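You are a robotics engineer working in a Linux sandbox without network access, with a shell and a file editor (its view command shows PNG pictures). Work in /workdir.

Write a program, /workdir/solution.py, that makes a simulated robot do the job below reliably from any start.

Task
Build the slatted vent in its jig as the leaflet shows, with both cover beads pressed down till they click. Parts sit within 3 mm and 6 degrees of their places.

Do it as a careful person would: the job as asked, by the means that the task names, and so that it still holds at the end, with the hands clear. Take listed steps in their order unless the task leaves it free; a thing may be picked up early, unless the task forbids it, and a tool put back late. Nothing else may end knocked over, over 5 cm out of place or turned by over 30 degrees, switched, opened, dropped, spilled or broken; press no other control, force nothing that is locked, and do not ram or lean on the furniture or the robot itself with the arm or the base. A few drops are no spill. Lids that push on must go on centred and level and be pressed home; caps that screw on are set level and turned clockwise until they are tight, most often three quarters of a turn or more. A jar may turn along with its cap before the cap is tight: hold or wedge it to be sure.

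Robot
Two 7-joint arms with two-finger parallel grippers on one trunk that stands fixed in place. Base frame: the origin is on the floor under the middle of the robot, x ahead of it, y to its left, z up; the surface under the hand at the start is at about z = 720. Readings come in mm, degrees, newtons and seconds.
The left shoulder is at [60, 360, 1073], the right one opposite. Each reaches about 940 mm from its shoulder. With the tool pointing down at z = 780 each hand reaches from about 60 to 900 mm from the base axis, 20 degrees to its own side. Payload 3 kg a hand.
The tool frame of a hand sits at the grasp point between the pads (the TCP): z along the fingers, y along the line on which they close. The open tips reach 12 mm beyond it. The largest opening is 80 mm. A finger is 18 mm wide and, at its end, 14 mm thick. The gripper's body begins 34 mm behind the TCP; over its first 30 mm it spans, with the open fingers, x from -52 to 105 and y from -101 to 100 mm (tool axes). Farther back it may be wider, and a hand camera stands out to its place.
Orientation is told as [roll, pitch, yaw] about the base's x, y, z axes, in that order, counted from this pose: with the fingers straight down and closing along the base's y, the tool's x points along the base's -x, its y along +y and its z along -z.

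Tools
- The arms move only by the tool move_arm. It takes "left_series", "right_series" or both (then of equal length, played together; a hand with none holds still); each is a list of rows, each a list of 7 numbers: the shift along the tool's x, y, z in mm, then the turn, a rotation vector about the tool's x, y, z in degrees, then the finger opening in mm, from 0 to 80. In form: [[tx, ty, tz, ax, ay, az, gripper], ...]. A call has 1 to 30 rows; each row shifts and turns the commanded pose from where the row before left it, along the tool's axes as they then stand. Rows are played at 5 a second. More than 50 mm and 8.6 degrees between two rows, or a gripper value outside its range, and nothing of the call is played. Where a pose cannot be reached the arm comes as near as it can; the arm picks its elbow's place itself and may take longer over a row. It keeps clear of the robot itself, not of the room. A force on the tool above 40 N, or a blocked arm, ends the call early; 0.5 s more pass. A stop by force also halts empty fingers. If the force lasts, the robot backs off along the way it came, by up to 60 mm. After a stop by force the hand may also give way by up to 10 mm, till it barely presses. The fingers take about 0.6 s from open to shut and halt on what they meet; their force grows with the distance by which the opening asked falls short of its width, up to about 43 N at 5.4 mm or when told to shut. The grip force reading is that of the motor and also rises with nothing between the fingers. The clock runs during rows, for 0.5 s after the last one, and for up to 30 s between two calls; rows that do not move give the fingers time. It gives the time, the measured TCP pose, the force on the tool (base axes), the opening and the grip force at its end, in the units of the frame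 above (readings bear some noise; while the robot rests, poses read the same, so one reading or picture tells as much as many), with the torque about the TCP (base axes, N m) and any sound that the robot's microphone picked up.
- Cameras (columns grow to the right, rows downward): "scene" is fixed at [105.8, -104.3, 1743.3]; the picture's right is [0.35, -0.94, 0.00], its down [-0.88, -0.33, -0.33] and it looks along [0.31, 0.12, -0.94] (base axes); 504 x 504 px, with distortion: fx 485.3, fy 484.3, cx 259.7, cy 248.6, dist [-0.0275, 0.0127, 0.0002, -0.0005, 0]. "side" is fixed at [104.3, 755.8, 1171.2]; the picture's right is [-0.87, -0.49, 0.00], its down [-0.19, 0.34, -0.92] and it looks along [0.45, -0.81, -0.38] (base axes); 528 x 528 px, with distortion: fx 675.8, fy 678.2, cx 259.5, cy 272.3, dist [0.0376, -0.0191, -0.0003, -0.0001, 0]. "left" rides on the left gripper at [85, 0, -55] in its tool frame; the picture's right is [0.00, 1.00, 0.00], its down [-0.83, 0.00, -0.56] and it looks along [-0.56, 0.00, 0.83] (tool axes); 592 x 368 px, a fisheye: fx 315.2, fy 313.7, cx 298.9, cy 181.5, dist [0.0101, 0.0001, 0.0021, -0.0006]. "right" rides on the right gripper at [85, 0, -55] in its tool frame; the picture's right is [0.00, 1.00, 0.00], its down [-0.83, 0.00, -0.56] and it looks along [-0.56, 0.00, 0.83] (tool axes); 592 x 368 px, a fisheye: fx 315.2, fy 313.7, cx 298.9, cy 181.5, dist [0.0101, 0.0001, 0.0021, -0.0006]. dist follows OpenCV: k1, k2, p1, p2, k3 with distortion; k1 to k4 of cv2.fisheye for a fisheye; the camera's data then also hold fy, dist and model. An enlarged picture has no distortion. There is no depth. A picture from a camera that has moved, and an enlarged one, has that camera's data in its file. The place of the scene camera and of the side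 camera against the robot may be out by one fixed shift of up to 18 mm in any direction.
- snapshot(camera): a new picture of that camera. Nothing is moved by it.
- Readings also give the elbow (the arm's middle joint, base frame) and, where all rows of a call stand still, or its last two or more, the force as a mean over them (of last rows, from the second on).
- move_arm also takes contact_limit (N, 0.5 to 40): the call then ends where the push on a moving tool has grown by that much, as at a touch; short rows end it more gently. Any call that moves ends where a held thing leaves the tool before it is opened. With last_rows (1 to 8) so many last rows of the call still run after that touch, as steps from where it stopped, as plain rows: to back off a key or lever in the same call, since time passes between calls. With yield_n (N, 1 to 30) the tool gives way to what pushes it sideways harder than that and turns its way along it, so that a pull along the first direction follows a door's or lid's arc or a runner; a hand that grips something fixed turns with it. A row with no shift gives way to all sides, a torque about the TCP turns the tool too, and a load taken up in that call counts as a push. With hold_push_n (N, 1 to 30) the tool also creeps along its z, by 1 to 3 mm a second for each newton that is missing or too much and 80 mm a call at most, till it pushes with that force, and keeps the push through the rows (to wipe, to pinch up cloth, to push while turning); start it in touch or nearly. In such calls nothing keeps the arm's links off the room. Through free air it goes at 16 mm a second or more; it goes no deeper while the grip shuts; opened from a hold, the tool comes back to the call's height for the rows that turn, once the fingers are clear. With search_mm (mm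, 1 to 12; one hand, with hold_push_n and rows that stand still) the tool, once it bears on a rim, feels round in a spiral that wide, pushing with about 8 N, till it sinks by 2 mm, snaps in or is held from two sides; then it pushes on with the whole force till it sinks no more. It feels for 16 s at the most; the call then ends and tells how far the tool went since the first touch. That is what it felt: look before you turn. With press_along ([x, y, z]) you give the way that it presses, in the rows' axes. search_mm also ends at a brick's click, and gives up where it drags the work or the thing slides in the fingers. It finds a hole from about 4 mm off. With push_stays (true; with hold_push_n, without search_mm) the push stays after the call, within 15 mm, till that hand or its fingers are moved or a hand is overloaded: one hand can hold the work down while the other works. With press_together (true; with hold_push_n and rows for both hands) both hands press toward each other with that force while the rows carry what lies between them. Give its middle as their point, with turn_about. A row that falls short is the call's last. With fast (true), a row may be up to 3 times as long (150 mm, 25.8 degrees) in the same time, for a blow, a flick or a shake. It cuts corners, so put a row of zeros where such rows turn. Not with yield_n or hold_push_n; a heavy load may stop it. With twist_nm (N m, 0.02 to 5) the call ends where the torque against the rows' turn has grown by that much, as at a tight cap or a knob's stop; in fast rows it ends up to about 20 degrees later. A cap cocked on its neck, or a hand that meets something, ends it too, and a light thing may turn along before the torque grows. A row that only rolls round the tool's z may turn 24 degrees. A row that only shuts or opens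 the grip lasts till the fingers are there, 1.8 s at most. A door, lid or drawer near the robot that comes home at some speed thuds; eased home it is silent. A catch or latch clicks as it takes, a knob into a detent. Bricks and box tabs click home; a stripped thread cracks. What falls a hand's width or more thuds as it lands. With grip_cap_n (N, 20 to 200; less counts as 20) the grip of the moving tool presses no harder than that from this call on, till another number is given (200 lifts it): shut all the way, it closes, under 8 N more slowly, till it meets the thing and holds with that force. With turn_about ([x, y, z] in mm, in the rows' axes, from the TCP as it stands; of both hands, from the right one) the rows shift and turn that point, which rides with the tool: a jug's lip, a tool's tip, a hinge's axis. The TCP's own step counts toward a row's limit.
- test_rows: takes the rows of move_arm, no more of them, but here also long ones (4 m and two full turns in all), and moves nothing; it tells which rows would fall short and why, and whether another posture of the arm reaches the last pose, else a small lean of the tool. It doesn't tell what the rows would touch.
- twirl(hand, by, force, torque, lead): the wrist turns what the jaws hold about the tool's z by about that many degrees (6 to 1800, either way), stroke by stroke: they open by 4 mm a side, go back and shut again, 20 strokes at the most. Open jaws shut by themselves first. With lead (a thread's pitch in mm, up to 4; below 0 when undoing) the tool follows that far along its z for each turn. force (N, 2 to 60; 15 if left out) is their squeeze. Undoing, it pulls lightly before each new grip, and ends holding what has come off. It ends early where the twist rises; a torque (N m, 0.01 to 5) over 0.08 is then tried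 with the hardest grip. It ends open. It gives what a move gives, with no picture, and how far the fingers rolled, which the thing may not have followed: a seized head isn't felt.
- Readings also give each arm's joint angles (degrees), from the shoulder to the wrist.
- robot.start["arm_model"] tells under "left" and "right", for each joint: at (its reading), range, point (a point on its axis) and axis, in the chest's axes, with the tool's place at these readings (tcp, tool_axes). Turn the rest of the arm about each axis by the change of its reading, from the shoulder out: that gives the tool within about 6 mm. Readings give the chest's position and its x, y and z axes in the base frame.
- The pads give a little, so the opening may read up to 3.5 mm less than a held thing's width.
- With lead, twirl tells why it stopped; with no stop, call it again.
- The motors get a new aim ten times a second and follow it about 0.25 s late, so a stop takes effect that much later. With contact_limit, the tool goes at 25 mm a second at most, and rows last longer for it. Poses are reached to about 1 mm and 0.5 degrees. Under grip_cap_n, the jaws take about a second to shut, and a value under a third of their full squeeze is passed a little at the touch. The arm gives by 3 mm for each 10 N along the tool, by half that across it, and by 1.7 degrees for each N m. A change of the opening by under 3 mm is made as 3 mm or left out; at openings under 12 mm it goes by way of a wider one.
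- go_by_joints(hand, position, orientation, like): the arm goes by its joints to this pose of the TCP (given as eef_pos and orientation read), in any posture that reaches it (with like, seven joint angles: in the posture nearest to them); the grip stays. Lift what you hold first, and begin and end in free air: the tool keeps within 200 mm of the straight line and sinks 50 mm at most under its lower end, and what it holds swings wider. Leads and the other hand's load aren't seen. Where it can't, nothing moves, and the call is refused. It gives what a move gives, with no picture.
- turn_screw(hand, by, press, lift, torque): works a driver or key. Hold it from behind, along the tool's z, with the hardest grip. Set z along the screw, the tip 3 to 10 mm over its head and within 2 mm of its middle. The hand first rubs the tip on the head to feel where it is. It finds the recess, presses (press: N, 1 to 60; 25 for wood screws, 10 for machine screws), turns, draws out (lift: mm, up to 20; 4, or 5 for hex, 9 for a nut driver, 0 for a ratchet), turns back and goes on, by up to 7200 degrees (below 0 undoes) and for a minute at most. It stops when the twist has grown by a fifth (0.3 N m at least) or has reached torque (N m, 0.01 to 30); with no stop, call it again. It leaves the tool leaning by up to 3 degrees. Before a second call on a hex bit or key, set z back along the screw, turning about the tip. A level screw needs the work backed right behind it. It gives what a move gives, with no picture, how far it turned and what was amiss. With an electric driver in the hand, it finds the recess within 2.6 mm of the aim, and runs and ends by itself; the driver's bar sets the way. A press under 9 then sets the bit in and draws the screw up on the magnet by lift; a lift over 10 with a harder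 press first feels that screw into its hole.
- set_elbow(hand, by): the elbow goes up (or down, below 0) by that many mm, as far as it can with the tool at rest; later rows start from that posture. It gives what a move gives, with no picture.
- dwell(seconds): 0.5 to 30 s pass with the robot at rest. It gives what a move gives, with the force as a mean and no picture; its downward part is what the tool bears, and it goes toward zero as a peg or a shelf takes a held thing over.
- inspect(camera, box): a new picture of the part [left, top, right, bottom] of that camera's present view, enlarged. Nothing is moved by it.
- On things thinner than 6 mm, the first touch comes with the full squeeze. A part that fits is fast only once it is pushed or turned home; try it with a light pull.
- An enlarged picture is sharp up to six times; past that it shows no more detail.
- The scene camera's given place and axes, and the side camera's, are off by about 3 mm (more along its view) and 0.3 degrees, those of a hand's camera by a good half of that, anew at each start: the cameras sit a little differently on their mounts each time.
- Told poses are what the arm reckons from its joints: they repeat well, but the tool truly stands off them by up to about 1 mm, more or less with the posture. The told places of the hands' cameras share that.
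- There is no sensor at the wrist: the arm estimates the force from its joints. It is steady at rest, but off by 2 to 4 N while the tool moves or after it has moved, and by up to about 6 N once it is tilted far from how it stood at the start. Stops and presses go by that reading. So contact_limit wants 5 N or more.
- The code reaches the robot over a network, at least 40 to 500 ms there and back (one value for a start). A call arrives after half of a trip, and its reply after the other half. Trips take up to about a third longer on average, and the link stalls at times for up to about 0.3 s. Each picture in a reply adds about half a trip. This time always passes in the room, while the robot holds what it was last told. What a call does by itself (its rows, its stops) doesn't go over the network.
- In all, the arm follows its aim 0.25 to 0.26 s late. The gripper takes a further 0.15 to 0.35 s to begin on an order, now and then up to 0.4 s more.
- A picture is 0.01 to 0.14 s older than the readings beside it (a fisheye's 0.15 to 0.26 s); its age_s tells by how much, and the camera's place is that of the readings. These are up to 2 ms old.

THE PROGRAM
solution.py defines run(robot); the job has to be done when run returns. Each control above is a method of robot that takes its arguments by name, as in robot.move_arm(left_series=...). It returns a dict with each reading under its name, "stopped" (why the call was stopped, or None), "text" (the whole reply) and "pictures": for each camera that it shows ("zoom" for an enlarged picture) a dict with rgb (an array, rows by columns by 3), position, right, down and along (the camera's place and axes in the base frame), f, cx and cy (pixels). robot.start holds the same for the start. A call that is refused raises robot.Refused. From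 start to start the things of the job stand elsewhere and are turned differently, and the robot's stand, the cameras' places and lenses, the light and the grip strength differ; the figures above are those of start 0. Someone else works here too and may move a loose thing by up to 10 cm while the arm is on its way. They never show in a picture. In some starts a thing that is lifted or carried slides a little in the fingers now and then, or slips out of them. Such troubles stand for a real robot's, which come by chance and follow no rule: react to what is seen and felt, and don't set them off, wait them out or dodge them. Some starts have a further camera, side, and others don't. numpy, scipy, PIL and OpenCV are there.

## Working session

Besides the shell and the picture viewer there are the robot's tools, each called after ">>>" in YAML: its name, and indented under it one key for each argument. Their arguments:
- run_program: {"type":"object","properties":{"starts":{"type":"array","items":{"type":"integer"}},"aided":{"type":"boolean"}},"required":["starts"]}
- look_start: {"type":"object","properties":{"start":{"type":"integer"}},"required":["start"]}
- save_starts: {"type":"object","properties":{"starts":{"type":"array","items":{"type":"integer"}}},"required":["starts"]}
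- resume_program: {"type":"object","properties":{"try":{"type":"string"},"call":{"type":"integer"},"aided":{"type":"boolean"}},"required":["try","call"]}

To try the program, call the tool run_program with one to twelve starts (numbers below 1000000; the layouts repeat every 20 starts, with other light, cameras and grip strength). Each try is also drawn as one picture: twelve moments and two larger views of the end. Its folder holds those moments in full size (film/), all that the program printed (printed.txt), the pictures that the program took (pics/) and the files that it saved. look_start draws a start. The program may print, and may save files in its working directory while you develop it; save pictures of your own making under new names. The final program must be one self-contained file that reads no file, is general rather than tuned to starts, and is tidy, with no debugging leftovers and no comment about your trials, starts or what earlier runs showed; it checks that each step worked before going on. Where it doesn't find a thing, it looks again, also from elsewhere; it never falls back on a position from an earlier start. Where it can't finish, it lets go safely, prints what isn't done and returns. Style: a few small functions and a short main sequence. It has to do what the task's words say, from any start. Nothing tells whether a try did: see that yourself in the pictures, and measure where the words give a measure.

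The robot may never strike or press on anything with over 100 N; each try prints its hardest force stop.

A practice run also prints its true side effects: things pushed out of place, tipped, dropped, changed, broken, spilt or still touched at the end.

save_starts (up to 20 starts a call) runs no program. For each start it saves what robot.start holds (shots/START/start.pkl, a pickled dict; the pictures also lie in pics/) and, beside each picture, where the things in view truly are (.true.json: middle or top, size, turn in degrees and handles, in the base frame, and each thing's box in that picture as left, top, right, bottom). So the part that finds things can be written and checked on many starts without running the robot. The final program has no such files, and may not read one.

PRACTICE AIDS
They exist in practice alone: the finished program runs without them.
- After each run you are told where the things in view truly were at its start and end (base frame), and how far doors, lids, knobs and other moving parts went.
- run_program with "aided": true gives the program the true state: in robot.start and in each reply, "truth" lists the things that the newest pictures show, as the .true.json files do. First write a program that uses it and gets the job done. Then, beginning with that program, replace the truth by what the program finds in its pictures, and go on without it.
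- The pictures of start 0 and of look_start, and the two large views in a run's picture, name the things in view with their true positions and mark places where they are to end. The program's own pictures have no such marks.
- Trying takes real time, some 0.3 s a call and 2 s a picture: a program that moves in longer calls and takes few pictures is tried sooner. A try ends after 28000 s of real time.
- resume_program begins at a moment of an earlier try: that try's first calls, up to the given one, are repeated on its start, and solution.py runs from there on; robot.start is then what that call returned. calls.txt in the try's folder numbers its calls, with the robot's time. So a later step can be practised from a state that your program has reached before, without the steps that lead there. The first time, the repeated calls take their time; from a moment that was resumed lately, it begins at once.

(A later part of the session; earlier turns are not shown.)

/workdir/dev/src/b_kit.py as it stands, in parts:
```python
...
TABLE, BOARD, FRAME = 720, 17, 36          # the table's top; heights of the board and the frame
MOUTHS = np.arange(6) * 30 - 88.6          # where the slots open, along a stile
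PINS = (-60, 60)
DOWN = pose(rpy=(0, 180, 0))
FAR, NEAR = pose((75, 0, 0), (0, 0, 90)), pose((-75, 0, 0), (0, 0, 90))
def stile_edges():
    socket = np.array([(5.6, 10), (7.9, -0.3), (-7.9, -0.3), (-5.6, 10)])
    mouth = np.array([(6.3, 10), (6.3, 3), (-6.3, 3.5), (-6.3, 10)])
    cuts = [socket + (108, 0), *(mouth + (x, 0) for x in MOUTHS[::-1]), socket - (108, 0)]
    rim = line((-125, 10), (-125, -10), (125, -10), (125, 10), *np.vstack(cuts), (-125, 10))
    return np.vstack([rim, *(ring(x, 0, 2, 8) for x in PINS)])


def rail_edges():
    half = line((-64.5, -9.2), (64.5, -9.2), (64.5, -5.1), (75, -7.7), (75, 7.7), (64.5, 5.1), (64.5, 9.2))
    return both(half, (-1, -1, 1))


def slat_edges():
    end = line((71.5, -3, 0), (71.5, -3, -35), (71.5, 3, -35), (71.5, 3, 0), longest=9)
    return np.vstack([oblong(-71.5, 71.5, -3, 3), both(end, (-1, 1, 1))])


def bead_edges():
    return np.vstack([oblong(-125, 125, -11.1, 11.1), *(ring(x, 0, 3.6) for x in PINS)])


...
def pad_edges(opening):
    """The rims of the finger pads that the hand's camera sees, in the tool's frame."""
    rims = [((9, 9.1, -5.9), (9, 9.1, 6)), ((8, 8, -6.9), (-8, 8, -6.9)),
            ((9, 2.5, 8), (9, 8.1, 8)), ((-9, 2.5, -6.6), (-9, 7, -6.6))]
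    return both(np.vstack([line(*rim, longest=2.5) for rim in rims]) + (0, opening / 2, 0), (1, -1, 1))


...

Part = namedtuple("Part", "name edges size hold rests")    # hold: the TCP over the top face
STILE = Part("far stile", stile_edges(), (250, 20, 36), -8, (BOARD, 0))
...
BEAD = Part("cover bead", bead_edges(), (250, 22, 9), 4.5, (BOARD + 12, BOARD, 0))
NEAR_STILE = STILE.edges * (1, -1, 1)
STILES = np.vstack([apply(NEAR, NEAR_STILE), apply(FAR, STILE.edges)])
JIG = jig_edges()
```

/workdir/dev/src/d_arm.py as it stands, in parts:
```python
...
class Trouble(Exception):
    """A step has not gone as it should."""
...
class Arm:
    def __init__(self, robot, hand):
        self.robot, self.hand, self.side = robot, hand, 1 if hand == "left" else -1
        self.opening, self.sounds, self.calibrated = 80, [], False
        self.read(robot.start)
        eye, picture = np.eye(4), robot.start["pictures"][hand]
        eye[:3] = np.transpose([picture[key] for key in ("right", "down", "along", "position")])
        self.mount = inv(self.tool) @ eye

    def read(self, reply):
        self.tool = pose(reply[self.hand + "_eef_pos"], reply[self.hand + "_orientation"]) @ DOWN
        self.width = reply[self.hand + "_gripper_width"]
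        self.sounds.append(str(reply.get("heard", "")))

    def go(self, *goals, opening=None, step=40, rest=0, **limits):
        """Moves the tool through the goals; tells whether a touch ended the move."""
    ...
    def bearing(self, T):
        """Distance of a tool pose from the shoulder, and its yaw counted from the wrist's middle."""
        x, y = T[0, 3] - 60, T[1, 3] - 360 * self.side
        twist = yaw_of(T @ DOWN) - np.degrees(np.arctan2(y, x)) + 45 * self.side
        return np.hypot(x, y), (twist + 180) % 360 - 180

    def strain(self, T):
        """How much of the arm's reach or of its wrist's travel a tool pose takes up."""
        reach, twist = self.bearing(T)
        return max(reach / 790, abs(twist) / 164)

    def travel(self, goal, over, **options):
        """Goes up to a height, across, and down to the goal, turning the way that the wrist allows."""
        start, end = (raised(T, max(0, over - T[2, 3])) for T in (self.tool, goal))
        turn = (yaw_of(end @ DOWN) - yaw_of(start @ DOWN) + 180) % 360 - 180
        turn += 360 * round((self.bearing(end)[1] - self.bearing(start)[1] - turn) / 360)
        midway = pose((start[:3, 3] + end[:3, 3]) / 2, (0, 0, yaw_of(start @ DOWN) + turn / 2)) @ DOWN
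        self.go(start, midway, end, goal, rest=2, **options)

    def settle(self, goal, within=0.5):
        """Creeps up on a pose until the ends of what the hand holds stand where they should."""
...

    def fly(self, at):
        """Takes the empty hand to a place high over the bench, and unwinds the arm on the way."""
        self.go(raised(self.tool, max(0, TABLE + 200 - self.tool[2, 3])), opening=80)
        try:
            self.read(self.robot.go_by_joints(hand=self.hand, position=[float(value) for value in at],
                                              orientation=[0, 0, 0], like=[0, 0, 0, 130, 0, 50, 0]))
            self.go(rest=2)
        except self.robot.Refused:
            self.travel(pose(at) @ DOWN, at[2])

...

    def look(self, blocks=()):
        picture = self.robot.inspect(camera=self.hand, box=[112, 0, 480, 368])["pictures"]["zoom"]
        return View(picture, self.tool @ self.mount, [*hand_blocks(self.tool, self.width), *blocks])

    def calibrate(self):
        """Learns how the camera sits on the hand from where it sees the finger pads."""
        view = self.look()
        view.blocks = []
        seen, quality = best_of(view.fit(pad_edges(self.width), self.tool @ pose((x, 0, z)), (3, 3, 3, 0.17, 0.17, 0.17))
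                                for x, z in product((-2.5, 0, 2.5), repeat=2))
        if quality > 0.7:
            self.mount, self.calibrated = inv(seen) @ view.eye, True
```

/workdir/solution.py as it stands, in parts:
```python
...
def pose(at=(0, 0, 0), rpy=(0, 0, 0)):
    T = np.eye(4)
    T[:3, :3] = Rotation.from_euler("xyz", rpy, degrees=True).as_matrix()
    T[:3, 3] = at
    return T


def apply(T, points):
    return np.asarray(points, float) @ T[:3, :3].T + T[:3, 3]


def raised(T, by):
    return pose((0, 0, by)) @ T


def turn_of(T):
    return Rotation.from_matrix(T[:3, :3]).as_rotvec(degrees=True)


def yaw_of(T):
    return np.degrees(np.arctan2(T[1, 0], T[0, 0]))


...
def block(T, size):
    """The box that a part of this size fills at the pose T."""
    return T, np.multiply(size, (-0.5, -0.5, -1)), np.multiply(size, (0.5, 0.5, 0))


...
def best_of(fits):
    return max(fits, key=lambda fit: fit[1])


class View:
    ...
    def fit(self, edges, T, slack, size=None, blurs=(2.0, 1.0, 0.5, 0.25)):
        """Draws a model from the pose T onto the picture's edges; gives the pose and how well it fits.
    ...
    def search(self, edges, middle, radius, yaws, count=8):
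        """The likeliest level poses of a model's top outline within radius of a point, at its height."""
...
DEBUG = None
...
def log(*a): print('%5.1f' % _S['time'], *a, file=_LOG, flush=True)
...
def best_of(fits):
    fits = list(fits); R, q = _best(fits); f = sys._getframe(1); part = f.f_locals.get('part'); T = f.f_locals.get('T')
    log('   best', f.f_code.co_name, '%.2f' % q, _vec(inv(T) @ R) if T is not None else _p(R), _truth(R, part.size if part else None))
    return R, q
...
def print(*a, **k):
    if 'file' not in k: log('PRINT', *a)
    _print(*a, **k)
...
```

View /workdir/dev/v.png

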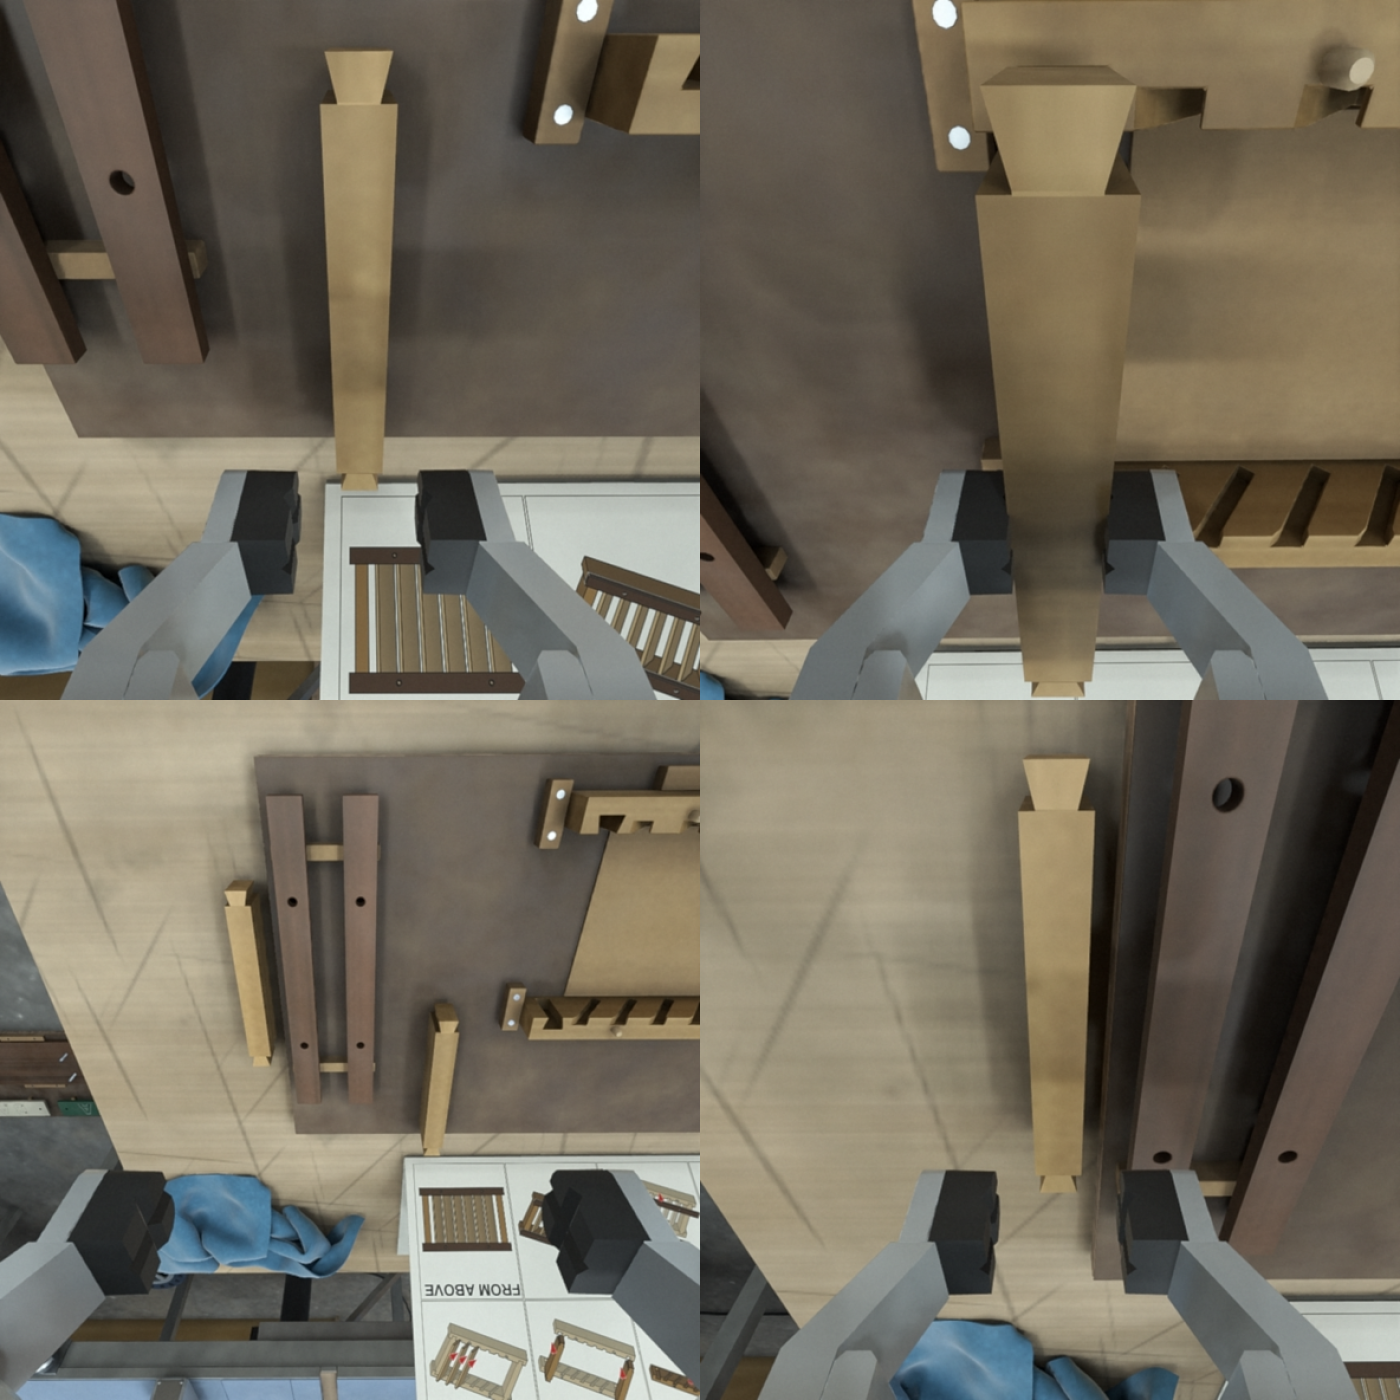

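```bash
cd /workdir/dev/src; cp -r ../src ../src_v1; python - <<'E'
import re
s=open('b_kit.py').read()
a=s.index('Part = namedtuple'); b=s.index('NEAR_STILE =')
s=s[:a]+'''# hold: the TCP over the top face. rests: heights over the table at which the part may stand.
# way: how it goes in, as shifts along and across it and the heights of its two ends. A stile
# and a slat go in with one end first, slide up to that end's stop, and are then laid level.
Part = namedtuple("Part", "name edges size hold rests way")
STILE = Part("far stile", stile_edges(), (250, 20, 36), -8, (BOARD, 0),
             [(-3, 2, 15, 28), (-3, 2, 5.5, 18), (2.5, -1, 5.5, 18), (2.5, -1, 2, 4), (0, 0, -1.5, -1.5)])
RAIL = Part("rail", rail_edges(), (150, 18, 35.5), 0, (BOARD, 0), [(0, 0, 38.5, 38.5), (0, 0, -1, -1)])
SLAT = Part("slat", slat_edges(), (143, 6, 35), 2, (BOARD, 0),
            [(-3, 0, 14, 23), (-3, 0, 5.5, 15), (1.8, 0, 5.5, 15), (1.8, 0, 2, 4), (0, 0, -1, -1)])
BEAD = Part("cover bead", bead_edges(), (250, 22, 9), 4.5, (BOARD + 12, BOARD, 0), [(0, 0, 10.5, 10.5), (0, 0, -1, -1)])
'''+s[b:]
open('b_kit.py','w').write(s)

s=open('d_arm.py').read()
s=s.replace('''self.opening, self.sounds, self.calibrated = 80, [], False''','''self.opening, self.clicks, self.calibrated, self.partner = 80, 0, False, None''')
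s=s.replace('''self.sounds.append(str(reply.get("heard", "")))''','''self.clicks += any(word in str(reply.get("heard")) for word in ("snap", "click"))''')
s=s.replace("return max(reach / 790, abs(twist) / 164)","return max(reach / 790, 260 / reach, abs(twist) / 164)")
a=s.index('    def fly(self'); b=s.index('    def look(self')
s=s[:a]+'''    def swing(self, goal):
        """Takes the empty hand to a pose high over the bench, and unwinds the arm on the way."""
        self.go(raised(self.tool, max(0, TABLE + 200 - self.tool[2, 3])))
        angles = Rotation.from_matrix((goal @ DOWN)[:3, :3]).as_euler("xyz", degrees=True)
        try:
            self.read(self.robot.go_by_joints(hand=self.hand, position=goal[:3, 3].tolist(),
                                              orientation=angles.tolist(), like=[0, 0, 0, 130, 0, 50, 0]))
        except self.robot.Refused:
            self.travel(goal, 0)

    def park(self):
        spot = pose((420, 480 * self.side, TABLE + 290)) @ DOWN
        if norm(self.tool[:3, 3] - spot[:3, 3]) > 20:
            self.swing(spot)

    def approach(self, goal, opening):
        """Brings the empty hand down to a pose, with the other arm out of the way."""
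        self.partner.park()
        self.swing(raised(goal, max(0, TABLE + 200 - goal[2, 3])))
        self.go(goal, opening=opening, rest=3)

'''+s[b:]
a=s.index('    def calibrate(self')
s=s[:a]+'''    def calibrate(self):
        """Learns how the camera sits on the hand from where it sees the finger pads."""
        for opening in (80, 55, 30):
            self.go(opening=opening, rest=4)
            view = self.look()
            view.blocks = []
            seen, quality = best_of(view.fit(pad_edges(self.width), self.tool @ pose(shift), (3, 3, 3, 0.17, 0.17, 0.17))
                                    for shift in product(range(-6, 7, 3), range(-6, 7, 2), range(-6, 7, 3)))
            if quality > 0.78:
                self.mount, self.calibrated = inv(seen) @ view.eye, True
                return
        raise Trouble(f"the {self.hand} camera does not show the fingers")


'''
open('d_arm.py','w').write(s)
E
cat > e_job.py <<'E'
# ---------------------------------------------------------------- the job

Step = namedtuple("Step", "part seat entry supply")    # all three places in the jig's frame


def leaflet():
    """The steps in their order. A part is let go at entry; a slat slides home from there."""
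    yield Step(STILE, FAR, FAR, (180, 40))
    for y in (-108, 108):
        yield Step(RAIL, pose((0, y, -0.5)), pose((0, y, -0.5)), (40, -260))
    for y in (*MOUTHS[2::-1], *MOUTHS[:2:-1]):
        seat = pose((0, y + 13.6, -16.4), (40, 0, 0)) @ pose((0, 0, 17.5))
        yield Step(SLAT, seat, pose((0, y + 0.5, 0), (30, 0, 0)) @ pose((0, 0, 26)), (50, 235))
    for stile in (FAR, NEAR):
        yield Step(BEAD, raised(stile, 9), raised(stile, 9), (40, -280))


def way_in(part):
    """The poses through which a part goes to its entry pose, counted from that."""
    length, _, height = part.size
    return [pose((x, y, (front + back) / 2 - height), (0, np.degrees((back - front) / length), 0)) @ pose((0, 0, height))
            for x, y, front, back in part.way]


class Bench:
    def __init__(self, robot):
        self.arms = left, right = Arm(robot, "left"), Arm(robot, "right")
        left.partner, right.partner = right, left
        self.jig, self.built, self.taken = None, [(NEAR, STILE)], None

    def blocks(self):
        return [block(self.jig @ seat, part.size) for seat, part in self.built]

    def survey(self, spot, over, blocks=()):
        """A view from above of the bench round a spot."""
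        goal = pose((spot[0] - 0.3 * over, spot[1], TABLE + BOARD + FRAME + over)) @ DOWN
        arm = min(self.arms, key=lambda arm: arm.strain(goal))
        arm.approach(goal, 80)
        if not arm.calibrated:
            arm.calibrate()
        return arm.look(blocks)

    def find_jig(self):
        for spot in ((480, 50), (380, 250), (380, -200), (680, 250), (680, -200), (700, 0), (300, 0)):
            view = self.survey(spot, 300)
            stiles = view.search(NEAR_STILE, np.array([*spot, TABLE + BOARD + FRAME]), 240, range(0, 360, 2))
            jig, quality = best_of(view.fit(JIG, T @ inv(NEAR), (3, 3, 5, 0.2, 0.2, 2)) for T in stiles)
            if quality > 0.5:
                jig, quality = self.survey(jig[:2, 3], 140).fit(JIG, jig, (3, 3, 3, 0.1, 0.1, 1))
            if quality > 0.6:
                self.jig = pose(jig[:3, 3], (0, 0, yaw_of(jig)))
                return
        raise Trouble("the jig is not to be seen")

    def is_built_in(self, T):
        return any((np.abs(apply(inv(self.jig @ seat), T[:3, 3])) < (part.size[0] / 2, 14, 40)).all()
                   for seat, part in self.built)

    def sightings(self, part, near):
        """Poses at which a loose part seems to stand, from ever farther viewpoints round a place."""
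        grid = [apply(self.jig, (x, y, 0)) for x in (-50, 150) for y in range(-420, 421, 210)]
        for spot in [near, *sorted(grid, key=lambda spot: norm(spot - near))][:3]:
            view, fits = self.survey(spot, 250, self.blocks()), []
            for rest in part.rests:
                level = self.jig[2, 3] - FRAME - BOARD + rest + part.size[2]
                yaws = range(0, 360 if part is STILE else 180, 2)
                fits += [view.fit(part.edges, T, (3, 3, 0.2, 0.1, 0.1, 2), part.size)
                         for T in view.search(part.edges, np.array([*spot[:2], level]), 200, yaws)]
            shown = []
            for T, quality in sorted(fits, key=lambda fit: -fit[1]):
                if quality > 0.6 and not self.is_built_in(T) and all(norm(T[:2, 3] - p) > 12 for p in shown):
                    shown.append(T[:2, 3])
                    yield T

    def choose_grip(self, step, T):
        """The arm that takes a part at T to its seat most easily, the part's pose as it faces that arm, and the grip."""
        options = []
        for arm, turn in product(self.arms, (0,) if step.part is STILE else (0, 180)):
            backward = arm.side > 0 and abs(yaw_of(step.seat)) > 45
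            grip = pose((0, 0, step.part.hold), (0, 0, 180 * backward)) @ DOWN
            facing = T @ pose(rpy=(0, 0, turn))
            strains = sorted([arm.strain(facing @ grip), arm.strain(self.jig @ step.seat @ grip)], reverse=True)
            options.append(((strains[0] + 0.1 * strains[1], abs(arm.bearing(facing @ grip)[1])), arm, facing, grip))
        return min(options, key=lambda option: option[0])[1:]

    def look_closely(self, arm, part, T, grip):
        """Hovers over a sighting; gives the part's pose if it is there."""
        arm.approach(raised(T @ grip, 70), max(part.size[1] + 7, 16))
        if not arm.calibrated:
            arm.calibrate()
            arm.go(opening=max(part.size[1] + 7, 16), rest=4)
        view = arm.look(self.blocks())
        starts = [T, *view.search(part.edges, T[:3, 3], 16, yaw_of(T) + np.arange(-8, 9, 2), 3)]
        T, quality = best_of(view.fit(part.edges, start, (3, 3, 0.1, 0.05, 0.05, 2), part.size) for start in starts)
        return pose(T[:3, 3], (0, 0, yaw_of(T))) if quality > 0.6 else None

    def pick(self, step, near):
        """Finds a loose part and lifts it; gives the arm and the tool's pose on the part."""
        part = step.part
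        for sighting in self.sightings(part, near):
            arm, T, grip = self.choose_grip(step, sighting)
            T = self.look_closely(arm, part, T, grip)
            if T is not None:
                break
        else:
            raise Trouble(f"no {part.name} is to be seen")
        self.last_seen = T[:3, 3]
        arm.go(raised(T @ grip, 22 - part.hold))
        arm.settle(raised(T @ grip, 16 - part.hold), 0.8)
        if arm.go(T @ grip, step=8, contact_limit=10):
            raise Trouble(f"the fingers do not get down beside the {part.name}")
        arm.go(opening=0, rest=3)
        self.taken = arm, arm.tool
        T, quality = arm.look().fit(part.edges, T, (1.5, 1.5, 0.1, 0.02, 0.02, 1), part.size)
        if quality < 0.4 or abs(arm.width - part.size[1]) > 4:
            raise Trouble(f"the {part.name} is not in the fingers")
        grip = inv(T) @ arm.tool
        arm.go(raised(arm.tool, 45), step=15)
        return arm, grip

    def sight_grip(self, arm, view, part, grip):
        """Where the tool holds the part now: it may have slid in the fingers."""
        T = arm.tool @ inv(grip)
        firm, quality = view.fit(part.edges, T, (0.3, 0.5, 0.02, 0.02, 0.02, 0.5), part.size, (1.0, 0.5, 0.25))
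        slid, better = best_of(view.fit(part.edges, T @ pose((x, 0, z), (0, pitch, 0)), (3, 0.5, 2, 0.02, 2, 0.5), part.size)
                               for x, z, pitch in product((-6, 0, 6), (0, -5), (-6, 0, 6)))
        return inv(slid if better > quality + (0.18 if part is SLAT else 0.06) else firm) @ arm.tool

    def sight_jig(self, view):
        """The jig as this view shows it, which takes the arm's own small errors into account."""
        jig, quality = view.fit(STILES, self.jig, (1.5, 1.5, 0.5, 0.05, 0.05, 0.1))
        return jig if len(self.built) > 1 and quality > 0.45 else self.jig

    def insert(self, arm, step, grip):
        """Sets the held part into its place, trying a little to each side where it catches."""
        part, way = step.part, way_in(step.part)
        aside = pose((-35 * np.sign(step.entry[0, 3]) if part is BEAD else 0, 0, 0))
        over = self.jig[2, 3] + 25 + part.size[2] + part.hold
        arm.travel(self.jig @ aside @ step.entry @ raised(way[0], 4) @ grip, over)
        view = arm.look(self.blocks())
        grip = self.sight_grip(arm, view, part, grip)
        view.blocks.append(block(arm.tool @ inv(grip), part.size))
        entry = self.sight_jig(view) @ step.entry
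        for x, y in NUDGES:
            first, *between, last = (entry @ pose((x, y, 0)) @ T @ grip for T in way)
            arm.settle(first)
            if not (between and arm.go(*between, step=2.5, contact_limit=25)):
                arm.go(last, step=2.5, contact_limit=8)
            grip = self.sight_grip(arm, arm.look(self.blocks()), part, grip)
            ends = apply(inv(entry) @ arm.tool @ inv(grip), [(-part.size[0] / 2, 0, 0), (part.size[0] / 2, 0, 0)])
            if DEBUG is None: log('   ENDS', part.name, ends[:, 2], ends.mean(0)[:2], ends[:, 1])  #LOG
            if ends[:, 2].max() < 5.5:
                return self.let_go(arm)
            arm.go(entry @ way[0] @ grip, step=10)
        raise Trouble(f"the {part.name} does not go in")

    def let_go(self, arm):
        self.taken = None
        arm.go(opening=min(max(arm.width + 13, 20), 80), rest=3)
        arm.go(arm.tool @ pose((0, 0, -22)), step=15)

    def over(self, arm, seat, x, height):
        """The tool upright over a place along a seat."""
        yaw = yaw_of(self.jig) - 90 * arm.side * (abs(yaw_of(seat)) > 45)
        return pose(apply(self.jig @ seat, (x, 0, 0)) + (0, 0, height), (0, 0, yaw)) @ DOWN

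    def press(self, arm, seat, force):
        """Pushes a bead onto its two pins with the shut fingertips."""
        for x in PINS:
            arm.travel(self.over(arm, seat, x, 30), self.jig[2, 3] + 42, opening=0)
            arm.go(self.over(arm, seat, x, -2), step=2, contact_limit=force)
            arm.go(self.over(arm, seat, x, 30))

    def is_seated(self, arm, step):
        part, seat = step.part, step.seat
        arm.travel(self.over(arm, seat, 0, 55), 0, opening=60)
        view = arm.look([*self.blocks(), block(self.jig @ seat, part.size)])
        place = self.sight_jig(view) @ seat
        view.blocks.pop()
        T, quality = view.fit(part.edges, place, (1, 0.03 if part is SLAT else 1, 2, 0.02, 0.1, 0.5), part.size)
        off = inv(place) @ T
        return quality > 0.45 and norm(off[:3, 3]) < 3.5 and norm(turn_of(off)) < 3

    def fit_part(self, step):
        arm, grip = self.pick(step, self.last_seen)
        clicks = arm.clicks
        self.insert(arm, step, grip)
        for force in (28, 36) if step.part is BEAD else ():
            self.press(arm, step.seat, force)
            if arm.clicks > clicks:
                break
        if not self.is_seated(arm, step):
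            raise Trouble(f"the {step.part.name} does not sit in its place")

    def recover(self):
        """Puts back what a hand still holds, and draws the hands away."""
        if self.taken:
            arm, origin = self.taken
            if arm.width > 3 and norm(arm.tool[:3, 3] - origin[:3, 3]) > 3:
                arm.travel(raised(origin, 20), self.jig[2, 3] + 65)
                arm.go(origin, step=4, contact_limit=7)
            self.let_go(arm)

    def do(self, step):
        self.last_seen = apply(self.jig, (*step.supply, 0))
        for _ in range(3):
            try:
                self.fit_part(step)
                self.built.append((step.seat, step.part))
                return
            except Trouble as trouble:
                print(trouble)
                self.recover()
                if "sit in" in str(trouble): raise  #LOG
        raise Trouble(f"a {step.part.name} could not be fitted")


NUDGES = [(0, 0), (0, 0.8), (0, -0.8), (1, 0), (-1, 0)]


def run(robot):
    bench = Bench(robot)
    try:
        bench.find_jig()
        for step in leaflet():
            bench.do(step)
        print("The vent is built.")
    except Trouble as trouble:
        print("Not done:", trouble)
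    for arm in bench.arms:
        arm.park()


E
cat > ../build.sh <<'E'
#!/bin/bash
# build.sh debug|final
cd /workdir/dev/src
if [ "$1" = final ]; then cat [a-y]_*.py | grep -v '#DBG' | grep -v '#LOG' | sed -e :a -e '/^\n*$/{$d;N;ba' -e '}' > /workdir/solution.py; else cat [a-z]_*.py | grep -v '#DBG' > /workdir/solution.py; fi
python -m py_compile /workdir/solution.py && wc -l /workdir/solution.py
E
../build.sh debug
```

```text
675 /workdir/solution.py
```

>>> run_program:
  starts: [10,14,15,12,19,0,2,13]
  aided: true

```text
start 10: the program ran to its end; ended at 430 s after 324 calls; force stops 0; side effects: none; picture: runs/013_start10/film.png
truly, at the start (base frame, mm): far vent stile middle [710.0, 90.0, 759.0], turned -90.0 degrees; dovetailed rail middle [527.0, -100.0, 755.0], turned -90.0 degrees; dovetailed rail middle [663.0, -279.0, 738.0], turned -95.0 degrees; vent slat middle [495.0, 325.0, 754.0], turned 0.0 degrees; vent slat middle [537.0, 325.0, 754.0], turned 0.0 degrees; vent slat middle [579.0, 325.0, 754.0], turned 0.0 degrees; vent slat middle [621.0, 325.0, 754.0], turned 0.0 degrees; vent slat middle [663.0, 325.0, 754.0], turned 0.0 degrees; vent slat middle [705.0, 325.0, 754.0], turned 0.0 degrees; walnut cover bead middle [590.0, -168.0, 753.0], turned 0.0 degrees; walnut cover bead middle [590.0, -215.0, 753.0], turned 0.0 degrees; near vent stile middle [475.0, 90.0, 759.0], turned -90.0 degrees; vent kit board middle [610.0, 90.0, 734.0], turned -90.0 degrees
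truly, at the end (base frame, mm): far vent stile middle [626.0, 90.0, 759.0], turned -90.0 degrees; dovetailed rail middle [550.0, -18.0, 755.0], turned -90.0 degrees; dovetailed rail middle [550.0, 198.0, 755.0], turned -90.0 degrees; vent slat middle [549.0, 105.0, 756.0], turned 90.0 degrees; vent slat middle [549.0, 135.0, 756.0], turned 90.0 degrees; vent slat middle [549.0, 45.0, 756.0], turned 90.0 degrees; vent slat middle [550.0, 75.0, 756.0], turned 90.0 degrees; vent slat middle [549.0, 15.0, 756.0], turned 90.0 degrees; vent slat middle [550.0, 165.0, 756.0], turned 90.0 degrees; walnut cover bead middle [475.0, 91.0, 778.0], turned 90.0 degrees; walnut cover bead middle [626.0, 90.0, 778.0], turned 90.0 degrees; folded orange t-shirt middle [620.0, 661.0, 749.0], turned -89.0 degrees; folded orange t-shirt middle [626.0, 653.0, 729.0], turned -91.0 degrees
The vent is built.
calls 324 pics 70 sim 430 real 490

start 14: the program ran to its end; ended at 503 s after 332 calls; force stops 0; side effects: none; picture: runs/013_start14/film.png
truly, at the start (base frame, mm): far vent stile middle [560.0, 90.0, 759.0], turned -90.0 degrees; dovetailed rail middle [347.0, -73.0, 755.0], turned 96.0 degrees; dovetailed rail middle [543.0, -100.0, 755.0], turned -90.0 degrees; vent slat middle [345.0, 325.0, 754.0], turned 0.0 degrees; vent slat middle [387.0, 325.0, 754.0], turned 0.0 degrees; vent slat middle [429.0, 325.0, 754.0], turned 0.0 degrees; vent slat middle [471.0, 325.0, 754.0], turned 0.0 degrees; vent slat middle [513.0, 325.0, 754.0], turned 0.0 degrees; vent slat middle [555.0, 325.0, 754.0], turned 0.0 degrees; walnut cover bead middle [440.0, -168.0, 753.0], turned 0.0 degrees; walnut cover bead middle [440.0, -215.0, 753.0], turned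 0.0 degrees; vent kit board middle [460.0, 90.0, 734.0], turned -90.0 degrees; vent leaflet middle [774.0, 88.0, 853.0], turned -89.0 degrees; near vent stile middle [325.0, 90.0, 759.0], turned -90.0 degrees; folded orange t-shirt middle [470.0, 661.0, 749.0], turned -89.0 degrees
truly, at the end (base frame, mm): far vent stile middle [476.0, 90.0, 759.0], turned -90.0 degrees; dovetailed rail middle [401.0, -18.0, 755.0], turned 90.0 degrees; dovetailed rail middle [400.0, 198.0, 755.0], turned -90.0 degrees; vent slat middle [345.0, 325.0, 754.0], turned 0.0 degrees; vent slat middle [400.0, 135.0, 756.0], turned 90.0 degrees; vent slat middle [400.0, 165.0, 756.0], turned 90.0 degrees; vent slat middle [400.0, 15.0, 756.0], turned 90.0 degrees; vent slat middle [400.0, 45.0, 756.0], turned 90.0 degrees; vent slat middle [400.0, 75.0, 756.0], turned 90.0 degrees; walnut cover bead middle [440.0, -168.0, 753.0], turned 0.0 degrees; walnut cover bead middle [440.0, -215.0, 753.0], turned 0.0 degrees; folded orange t-shirt middle [470.0, 661.0, 749.0], turned -89.0 degrees; folded orange t-shirt middle [476.0, 653.0, 729.0], turned -91.0 degrees
the slat is not in the fingers
the slat is not in the fingers
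the slat is not in the fingers
the slat is not in the fingers
the slat is not in the fingers
Not done: a slat could not be fitted
calls 328 pics 67 sim 503 real 496

start 15: the program ran to its end; ended at 201 s after 153 calls; force stops 0; side effects: none; picture: runs/013_start15/film.png
truly, at the start (base frame, mm): far vent stile middle [760.0, 40.0, 759.0], turned -90.0 degrees; dovetailed rail middle [648.0, -304.0, 738.0], turned 90.0 degrees; dovetailed rail middle [743.0, -150.0, 755.0], turned -90.0 degrees; vent slat middle [545.0, 275.0, 754.0], turned 0.0 degrees; vent slat middle [587.0, 275.0, 754.0], turned 0.0 degrees; vent slat middle [629.0, 275.0, 754.0], turned 0.0 degrees; vent slat middle [671.0, 275.0, 754.0], turned 0.0 degrees; vent slat middle [713.0, 275.0, 754.0], turned 0.0 degrees; vent slat middle [755.0, 275.0, 754.0], turned 0.0 degrees; walnut cover bead middle [640.0, -218.0, 753.0], turned 0.0 degrees; walnut cover bead middle [640.0, -265.0, 753.0], turned 0.0 degrees; near vent stile middle [525.0, 40.0, 759.0], turned -90.0 degrees; vent kit board middle [660.0, 40.0, 734.0], turned -90.0 degrees
truly, at the end (base frame, mm): far vent stile middle [676.0, 40.0, 759.0], turned -90.0 degrees; dovetailed rail middle [599.0, -68.0, 755.0], turned 90.0 degrees; dovetailed rail middle [600.0, 148.0, 755.0], turned -90.0 degrees; vent slat middle [545.0, 275.0, 754.0], turned 0.0 degrees; vent slat middle [587.0, 275.0, 754.0], turned 0.0 degrees; vent slat middle [629.0, 275.0, 754.0], turned 0.0 degrees; vent slat middle [671.0, 275.0, 754.0], turned 0.0 degrees; vent slat middle [601.0, 25.0, 756.0], turned 90.0 degrees; vent slat middle [592.0, -33.0, 761.0], turned 0.0 degrees; walnut cover bead middle [640.0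, -218.0, 753.0], turned 0.0 degrees; walnut cover bead middle [640.0, -265.0, 753.0], turned 0.0 degrees; folded orange t-shirt middle [670.0, 611.0, 749.0], turned -89.0 degrees; folded orange t-shirt middle [676.0, 603.0, 729.0], turned -91.0 degrees
the slat does not sit in its place
Not done: the slat does not sit in its place
calls 153 pics 34 sim 201 real 230

start 12: the program ran to its end; ended at 432 s after 325 calls; force stops 0; side effects: none; picture: runs/013_start12/film.png
truly, at the start (base frame, mm): far vent stile middle [560.0, -10.0, 759.0], turned -90.0 degrees; dovetailed rail middle [377.0, -200.0, 755.0], turned -90.0 degrees; dovetailed rail middle [561.0, -199.0, 755.0], turned 81.0 degrees; vent slat middle [345.0, 225.0, 754.0], turned 0.0 degrees; vent slat middle [387.0, 225.0, 754.0], turned 0.0 degrees; vent slat middle [429.0, 225.0, 754.0], turned 0.0 degrees; vent slat middle [471.0, 225.0, 754.0], turned 0.0 degrees; vent slat middle [513.0, 225.0, 754.0], turned 0.0 degrees; vent slat middle [555.0, 225.0, 754.0], turned 0.0 degrees; walnut cover bead middle [440.0, -268.0, 753.0], turned 0.0 degrees; walnut cover bead middle [440.0, -315.0, 753.0], turned 0.0 degrees; vent leaflet middle [775.0, 73.0, 853.0], turned -91.0 degrees; vent kit board middle [460.0, -10.0, 734.0], turned -90.0 degrees; near vent stile middle [325.0, -10.0, 759.0], turned -90.0 degrees
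truly, at the end (base frame, mm): far vent stile middle [476.0, -10.0, 759.0], turned -90.0 degrees; dovetailed rail middle [400.0, 98.0, 755.0], turned -90.0 degrees; dovetailed rail middle [400.0, -118.0, 755.0], turned 90.0 degrees; vent slat middle [399.0, 34.0, 756.0], turned 90.0 degrees; vent slat middle [400.0, 4.0, 756.0], turned 90.0 degrees; vent slat middle [400.0, 64.0, 756.0], turned 90.0 degrees; vent slat middle [400.0, -86.0, 756.0], turned 90.0 degrees; vent slat middle [399.0, -26.0, 756.0], turned 90.0 degrees; vent slat middle [400.0, -56.0, 756.0], turned 90.0 degrees; walnut cover bead middle [325.0, -10.0, 778.0], turned 90.0 degrees; walnut cover bead middle [476.0, -10.0, 778.0], turned 90.0 degrees; folded orange t-shirt middle [470.0, 561.0, 749.0], turned -89.0 degrees; folded orange t-shirt middle [476.0, 553.0, 729.0], turned -91.0 degrees; orange t-shirt middle [775.0, 569.0, 763.0], its own corners (two of the hem, then the upper outer ends) [[684.0, 545.0, 723.0], [780.0, 580.0, 722.0], [687.0, 459.0, 729.0], [707.0, 626.0, 721.0]], the middle of its top edge [878.0, 537.0, 722.0], 12% lying open
The vent is built.
calls 325 pics 71 sim 432 real 488

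start 19: the program ran to its end; ended at 505 s after 342 calls; force stops 0; side effects: none; picture: runs/013_start19/film.png
truly, at the start (base frame, mm): far vent stile middle [710.0, 140.0, 759.0], turned -90.0 degrees; dovetailed rail middle [518.0, -55.0, 755.0], turned -108.0 degrees; dovetailed rail middle [693.0, -50.0, 755.0], turned -90.0 degrees; vent slat middle [495.0, 375.0, 754.0], turned 0.0 degrees; vent slat middle [537.0, 375.0, 754.0], turned 0.0 degrees; vent slat middle [579.0, 375.0, 754.0], turned 0.0 degrees; vent slat middle [621.0, 375.0, 754.0], turned 0.0 degrees; vent slat middle [663.0, 375.0, 754.0], turned 0.0 degrees; vent slat middle [705.0, 375.0, 754.0], turned 0.0 degrees; walnut cover bead middle [590.0, -118.0, 753.0], turned 0.0 degrees; walnut cover bead middle [590.0, -165.0, 753.0], turned 0.0 degrees; folded orange t-shirt middle [620.0, 711.0, 749.0], turned -89.0 degrees; folded orange t-shirt middle [626.0, 703.0, 729.0], turned -91.0 degrees; near vent stile middle [475.0, 140.0, 759.0], turned -90.0 degrees; vent kit board middle [610.0, 140.0, 734.0], turned -90.0 degrees
truly, at the end (base frame, mm): far vent stile middle [626.0, 141.0, 759.0], turned -90.0 degrees; dovetailed rail middle [551.0, 33.0, 755.0], turned -90.0 degrees; dovetailed rail middle [550.0, 248.0, 755.0], turned -90.0 degrees; vent slat middle [549.0, 155.0, 756.0], turned 90.0 degrees; vent slat middle [550.0, 185.0, 756.0], turned 90.0 degrees; vent slat middle [550.0, 215.0, 756.0], turned 90.0 degrees; vent slat middle [549.0, 65.0, 756.0], turned 90.0 degrees; vent slat middle [549.0, 95.0, 756.0], turned 90.0 degrees; vent slat middle [549.0, 125.0, 756.0], turned 90.0 degrees; walnut cover bead middle [475.0, 141.0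, 778.0], turned 90.0 degrees; walnut cover bead middle [626.0, 141.0, 778.0], turned -90.0 degrees; folded orange t-shirt middle [620.0, 711.0, 749.0], turned -89.0 degrees; folded orange t-shirt middle [626.0, 703.0, 729.0], turned -91.0 degrees; near vent stile middle [475.0, 141.0, 759.0], turned -90.0 degrees
The vent is built.
calls 342 pics 73 sim 505 real 546

start 0: the program ran to its end; ended at 476 s after 313 calls; force stops 0; side effects: none; picture: runs/013_start0/film.png
truly, at the start (base frame, mm): far vent stile middle [622.0, 176.0, 759.0], turned -86.0 degrees; dovetailed rail middle [411.0, -359.0, 738.0], turned -58.0 degrees; dovetailed rail middle [367.0, -167.0, 755.0], turned 82.0 degrees; vent slat middle [345.0, 275.0, 754.0], turned 0.0 degrees; vent slat middle [387.0, 275.0, 754.0], turned 0.0 degrees; vent slat middle [429.0, 275.0, 754.0], turned 0.0 degrees; vent slat middle [471.0, 275.0, 754.0], turned 0.0 degrees; vent slat middle [513.0, 275.0, 754.0], turned 0.0 degrees; vent slat middle [555.0, 275.0, 754.0], turned 0.0 degrees; walnut cover bead middle [440.0, -218.0, 753.0], turned 0.0 degrees; walnut cover bead middle [440.0, -265.0, 753.0], turned 0.0 degrees; vent leaflet middle [788.0, 43.0, 853.0], turned -93.0 degrees; folded orange t-shirt middle [470.0, 611.0, 749.0], turned -89.0 degrees; folded orange t-shirt middle [476.0, 603.0, 729.0], turned -91.0 degrees; vent kit board middle [460.0, 40.0, 734.0], turned -90.0 degrees; near vent stile middle [325.0, 40.0, 759.0], turned -90.0 degrees
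truly, at the end (base frame, mm): far vent stile middle [476.0, 41.0, 759.0], turned -90.0 degrees; dovetailed rail middle [401.0, 148.0, 755.0], turned -90.0 degrees; dovetailed rail middle [401.0, -68.0, 755.0], turned 90.0 degrees; vent slat middle [399.0, 55.0, 756.0], turned 90.0 degrees; vent slat middle [400.0, 85.0, 756.0], turned 90.0 degrees; vent slat middle [400.0, 115.0, 756.0], turned 90.0 degrees; vent slat middle [401.0, 25.0, 756.0], turned 90.0 degrees; vent slat middle [401.0, -5.0, 756.0], turned 90.0 degrees; vent slat middle [401.0, -35.0, 756.0], turned 90.0 degrees; walnut cover bead middle [325.0, 40.0, 778.0], turned 90.0 degrees; walnut cover bead middle [476.0, 41.0, 778.0], turned 90.0 degrees; folded orange t-shirt middle [470.0, 611.0, 749.0], turned -89.0 degrees; folded orange t-shirt middle [476.0, 603.0, 729.0], turned -91.0 degrees
The vent is built.
calls 313 pics 70 sim 476 real 516

start 2: the program ran to its end; ended at 455 s after 323 calls; force stops 0; side effects: none; picture: runs/013_start2/film.png
truly, at the start (base frame, mm): far vent stile middle [665.0, 157.0, 759.0], turned 91.0 degrees; dovetailed rail middle [427.0, -100.0, 755.0], turned -90.0 degrees; dovetailed rail middle [593.0, -100.0, 755.0], turned -90.0 degrees; vent slat middle [395.0, 325.0, 754.0], turned 0.0 degrees; vent slat middle [437.0, 325.0, 754.0], turned 0.0 degrees; vent slat middle [479.0, 325.0, 754.0], turned 0.0 degrees; vent slat middle [521.0, 325.0, 754.0], turned 0.0 degrees; vent slat middle [563.0, 325.0, 754.0], turned 0.0 degrees; vent slat middle [605.0, 325.0, 754.0], turned 0.0 degrees; walnut cover bead middle [490.0, -168.0, 753.0], turned 0.0 degrees; walnut cover bead middle [490.0, -215.0, 753.0], turned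 0.0 degrees; vent leaflet middle [819.0, 135.0, 853.0], turned -93.0 degrees; vent kit board middle [510.0, 90.0, 734.0], turned -90.0 degrees; buffing cloth middle [848.0, -314.0, 739.0], its own corners [[828.0, -162.0, 729.0], [837.0, -324.0, 721.0], [896.0, -422.0, 721.0], [774.0, -286.0, 721.0]], 27% lying open; near vent stile middle [375.0, 90.0, 759.0], turned -90.0 degrees; folded orange t-shirt middle [520.0, 661.0, 749.0], turned -89.0 degrees
truly, at the end (base frame, mm): far vent stile middle [526.0, 90.0, 759.0], turned -90.0 degrees; dovetailed rail middle [450.0, -18.0, 755.0], turned -90.0 degrees; dovetailed rail middle [451.0, 198.0, 755.0], turned -90.0 degrees; vent slat middle [450.0, 45.0, 756.0], turned 90.0 degrees; vent slat middle [450.0, 165.0, 756.0], turned 90.0 degrees; vent slat middle [450.0, 15.0, 756.0], turned 90.0 degrees; vent slat middle [450.0, 105.0, 756.0], turned 90.0 degrees; vent slat middle [449.0, 135.0, 756.0], turned 90.0 degrees; vent slat middle [450.0, 75.0, 756.0], turned 90.0 degrees; walnut cover bead middle [375.0, 91.0, 778.0], turned 90.0 degrees; walnut cover bead middle [526.0, 90.0, 778.0], turned 90.0 degrees; folded orange t-shirt middle [520.0, 661.0, 749.0], turned -89.0 degrees; folded orange t-shirt middle [526.0, 653.0, 729.0], turned -91.0 degrees
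truly, parts that move: first castor wheel turns from 0 (shut) to 360 (open) degrees: 0 at the start, 0 to 0 on the way, 0 at the end
The vent is built.
calls 323 pics 70 sim 455 real 517

start 13: the program ran to its end; ended at 498 s after 324 calls; force stops 0; side effects: none; picture: runs/013_start13/film.png
truly, at the start (base frame, mm): far vent stile middle [710.0, -10.0, 759.0], turned -90.0 degrees; dovetailed rail middle [527.0, -200.0, 755.0], turned -90.0 degrees; dovetailed rail middle [693.0, -200.0, 755.0], turned -90.0 degrees; vent slat middle [495.0, 225.0, 754.0], turned 0.0 degrees; vent slat middle [537.0, 225.0, 754.0], turned 0.0 degrees; vent slat middle [579.0, 225.0, 754.0], turned 0.0 degrees; vent slat middle [621.0, 225.0, 754.0], turned 0.0 degrees; vent slat middle [663.0, 225.0, 754.0], turned 0.0 degrees; vent slat middle [705.0, 225.0, 754.0], turned 0.0 degrees; walnut cover bead middle [590.0, -268.0, 753.0], turned 0.0 degrees; walnut cover bead middle [590.0, -315.0, 753.0], turned 0.0 degrees; vent kit board middle [610.0, -10.0, 734.0], turned -90.0 degrees; near vent stile middle [475.0, -10.0, 759.0], turned -90.0 degrees; folded orange t-shirt middle [620.0, 561.0, 749.0], turned -89.0 degrees; folded orange t-shirt middle [626.0, 553.0, 729.0], turned -91.0 degrees
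truly, at the end (base frame, mm): far vent stile middle [625.0, -11.0, 759.0], turned -90.0 degrees; dovetailed rail middle [550.0, -118.0, 755.0], turned -90.0 degrees; dovetailed rail middle [550.0, 98.0, 755.0], turned -90.0 degrees; vent slat middle [550.0, 34.0, 756.0], turned 90.0 degrees; vent slat middle [549.0, 4.0, 756.0], turned 90.0 degrees; vent slat middle [549.0, -56.0, 756.0], turned 90.0 degrees; vent slat middle [549.0, -26.0, 756.0], turned 90.0 degrees; vent slat middle [549.0, 64.0, 756.0], turned 90.0 degrees; vent slat middle [551.0, -86.0, 756.0], turned 90.0 degrees; walnut cover bead middle [475.0, -11.0, 778.0], turned 90.0 degrees; walnut cover bead middle [625.0, -11.0, 778.0], turned 90.0 degrees; folded orange t-shirt middle [620.0, 561.0, 749.0], turned -89.0 degrees; folded orange t-shirt middle [626.0, 553.0, 729.0], turned -91.0 degrees
The vent is built.
calls 324 pics 70 sim 498 real 535
```

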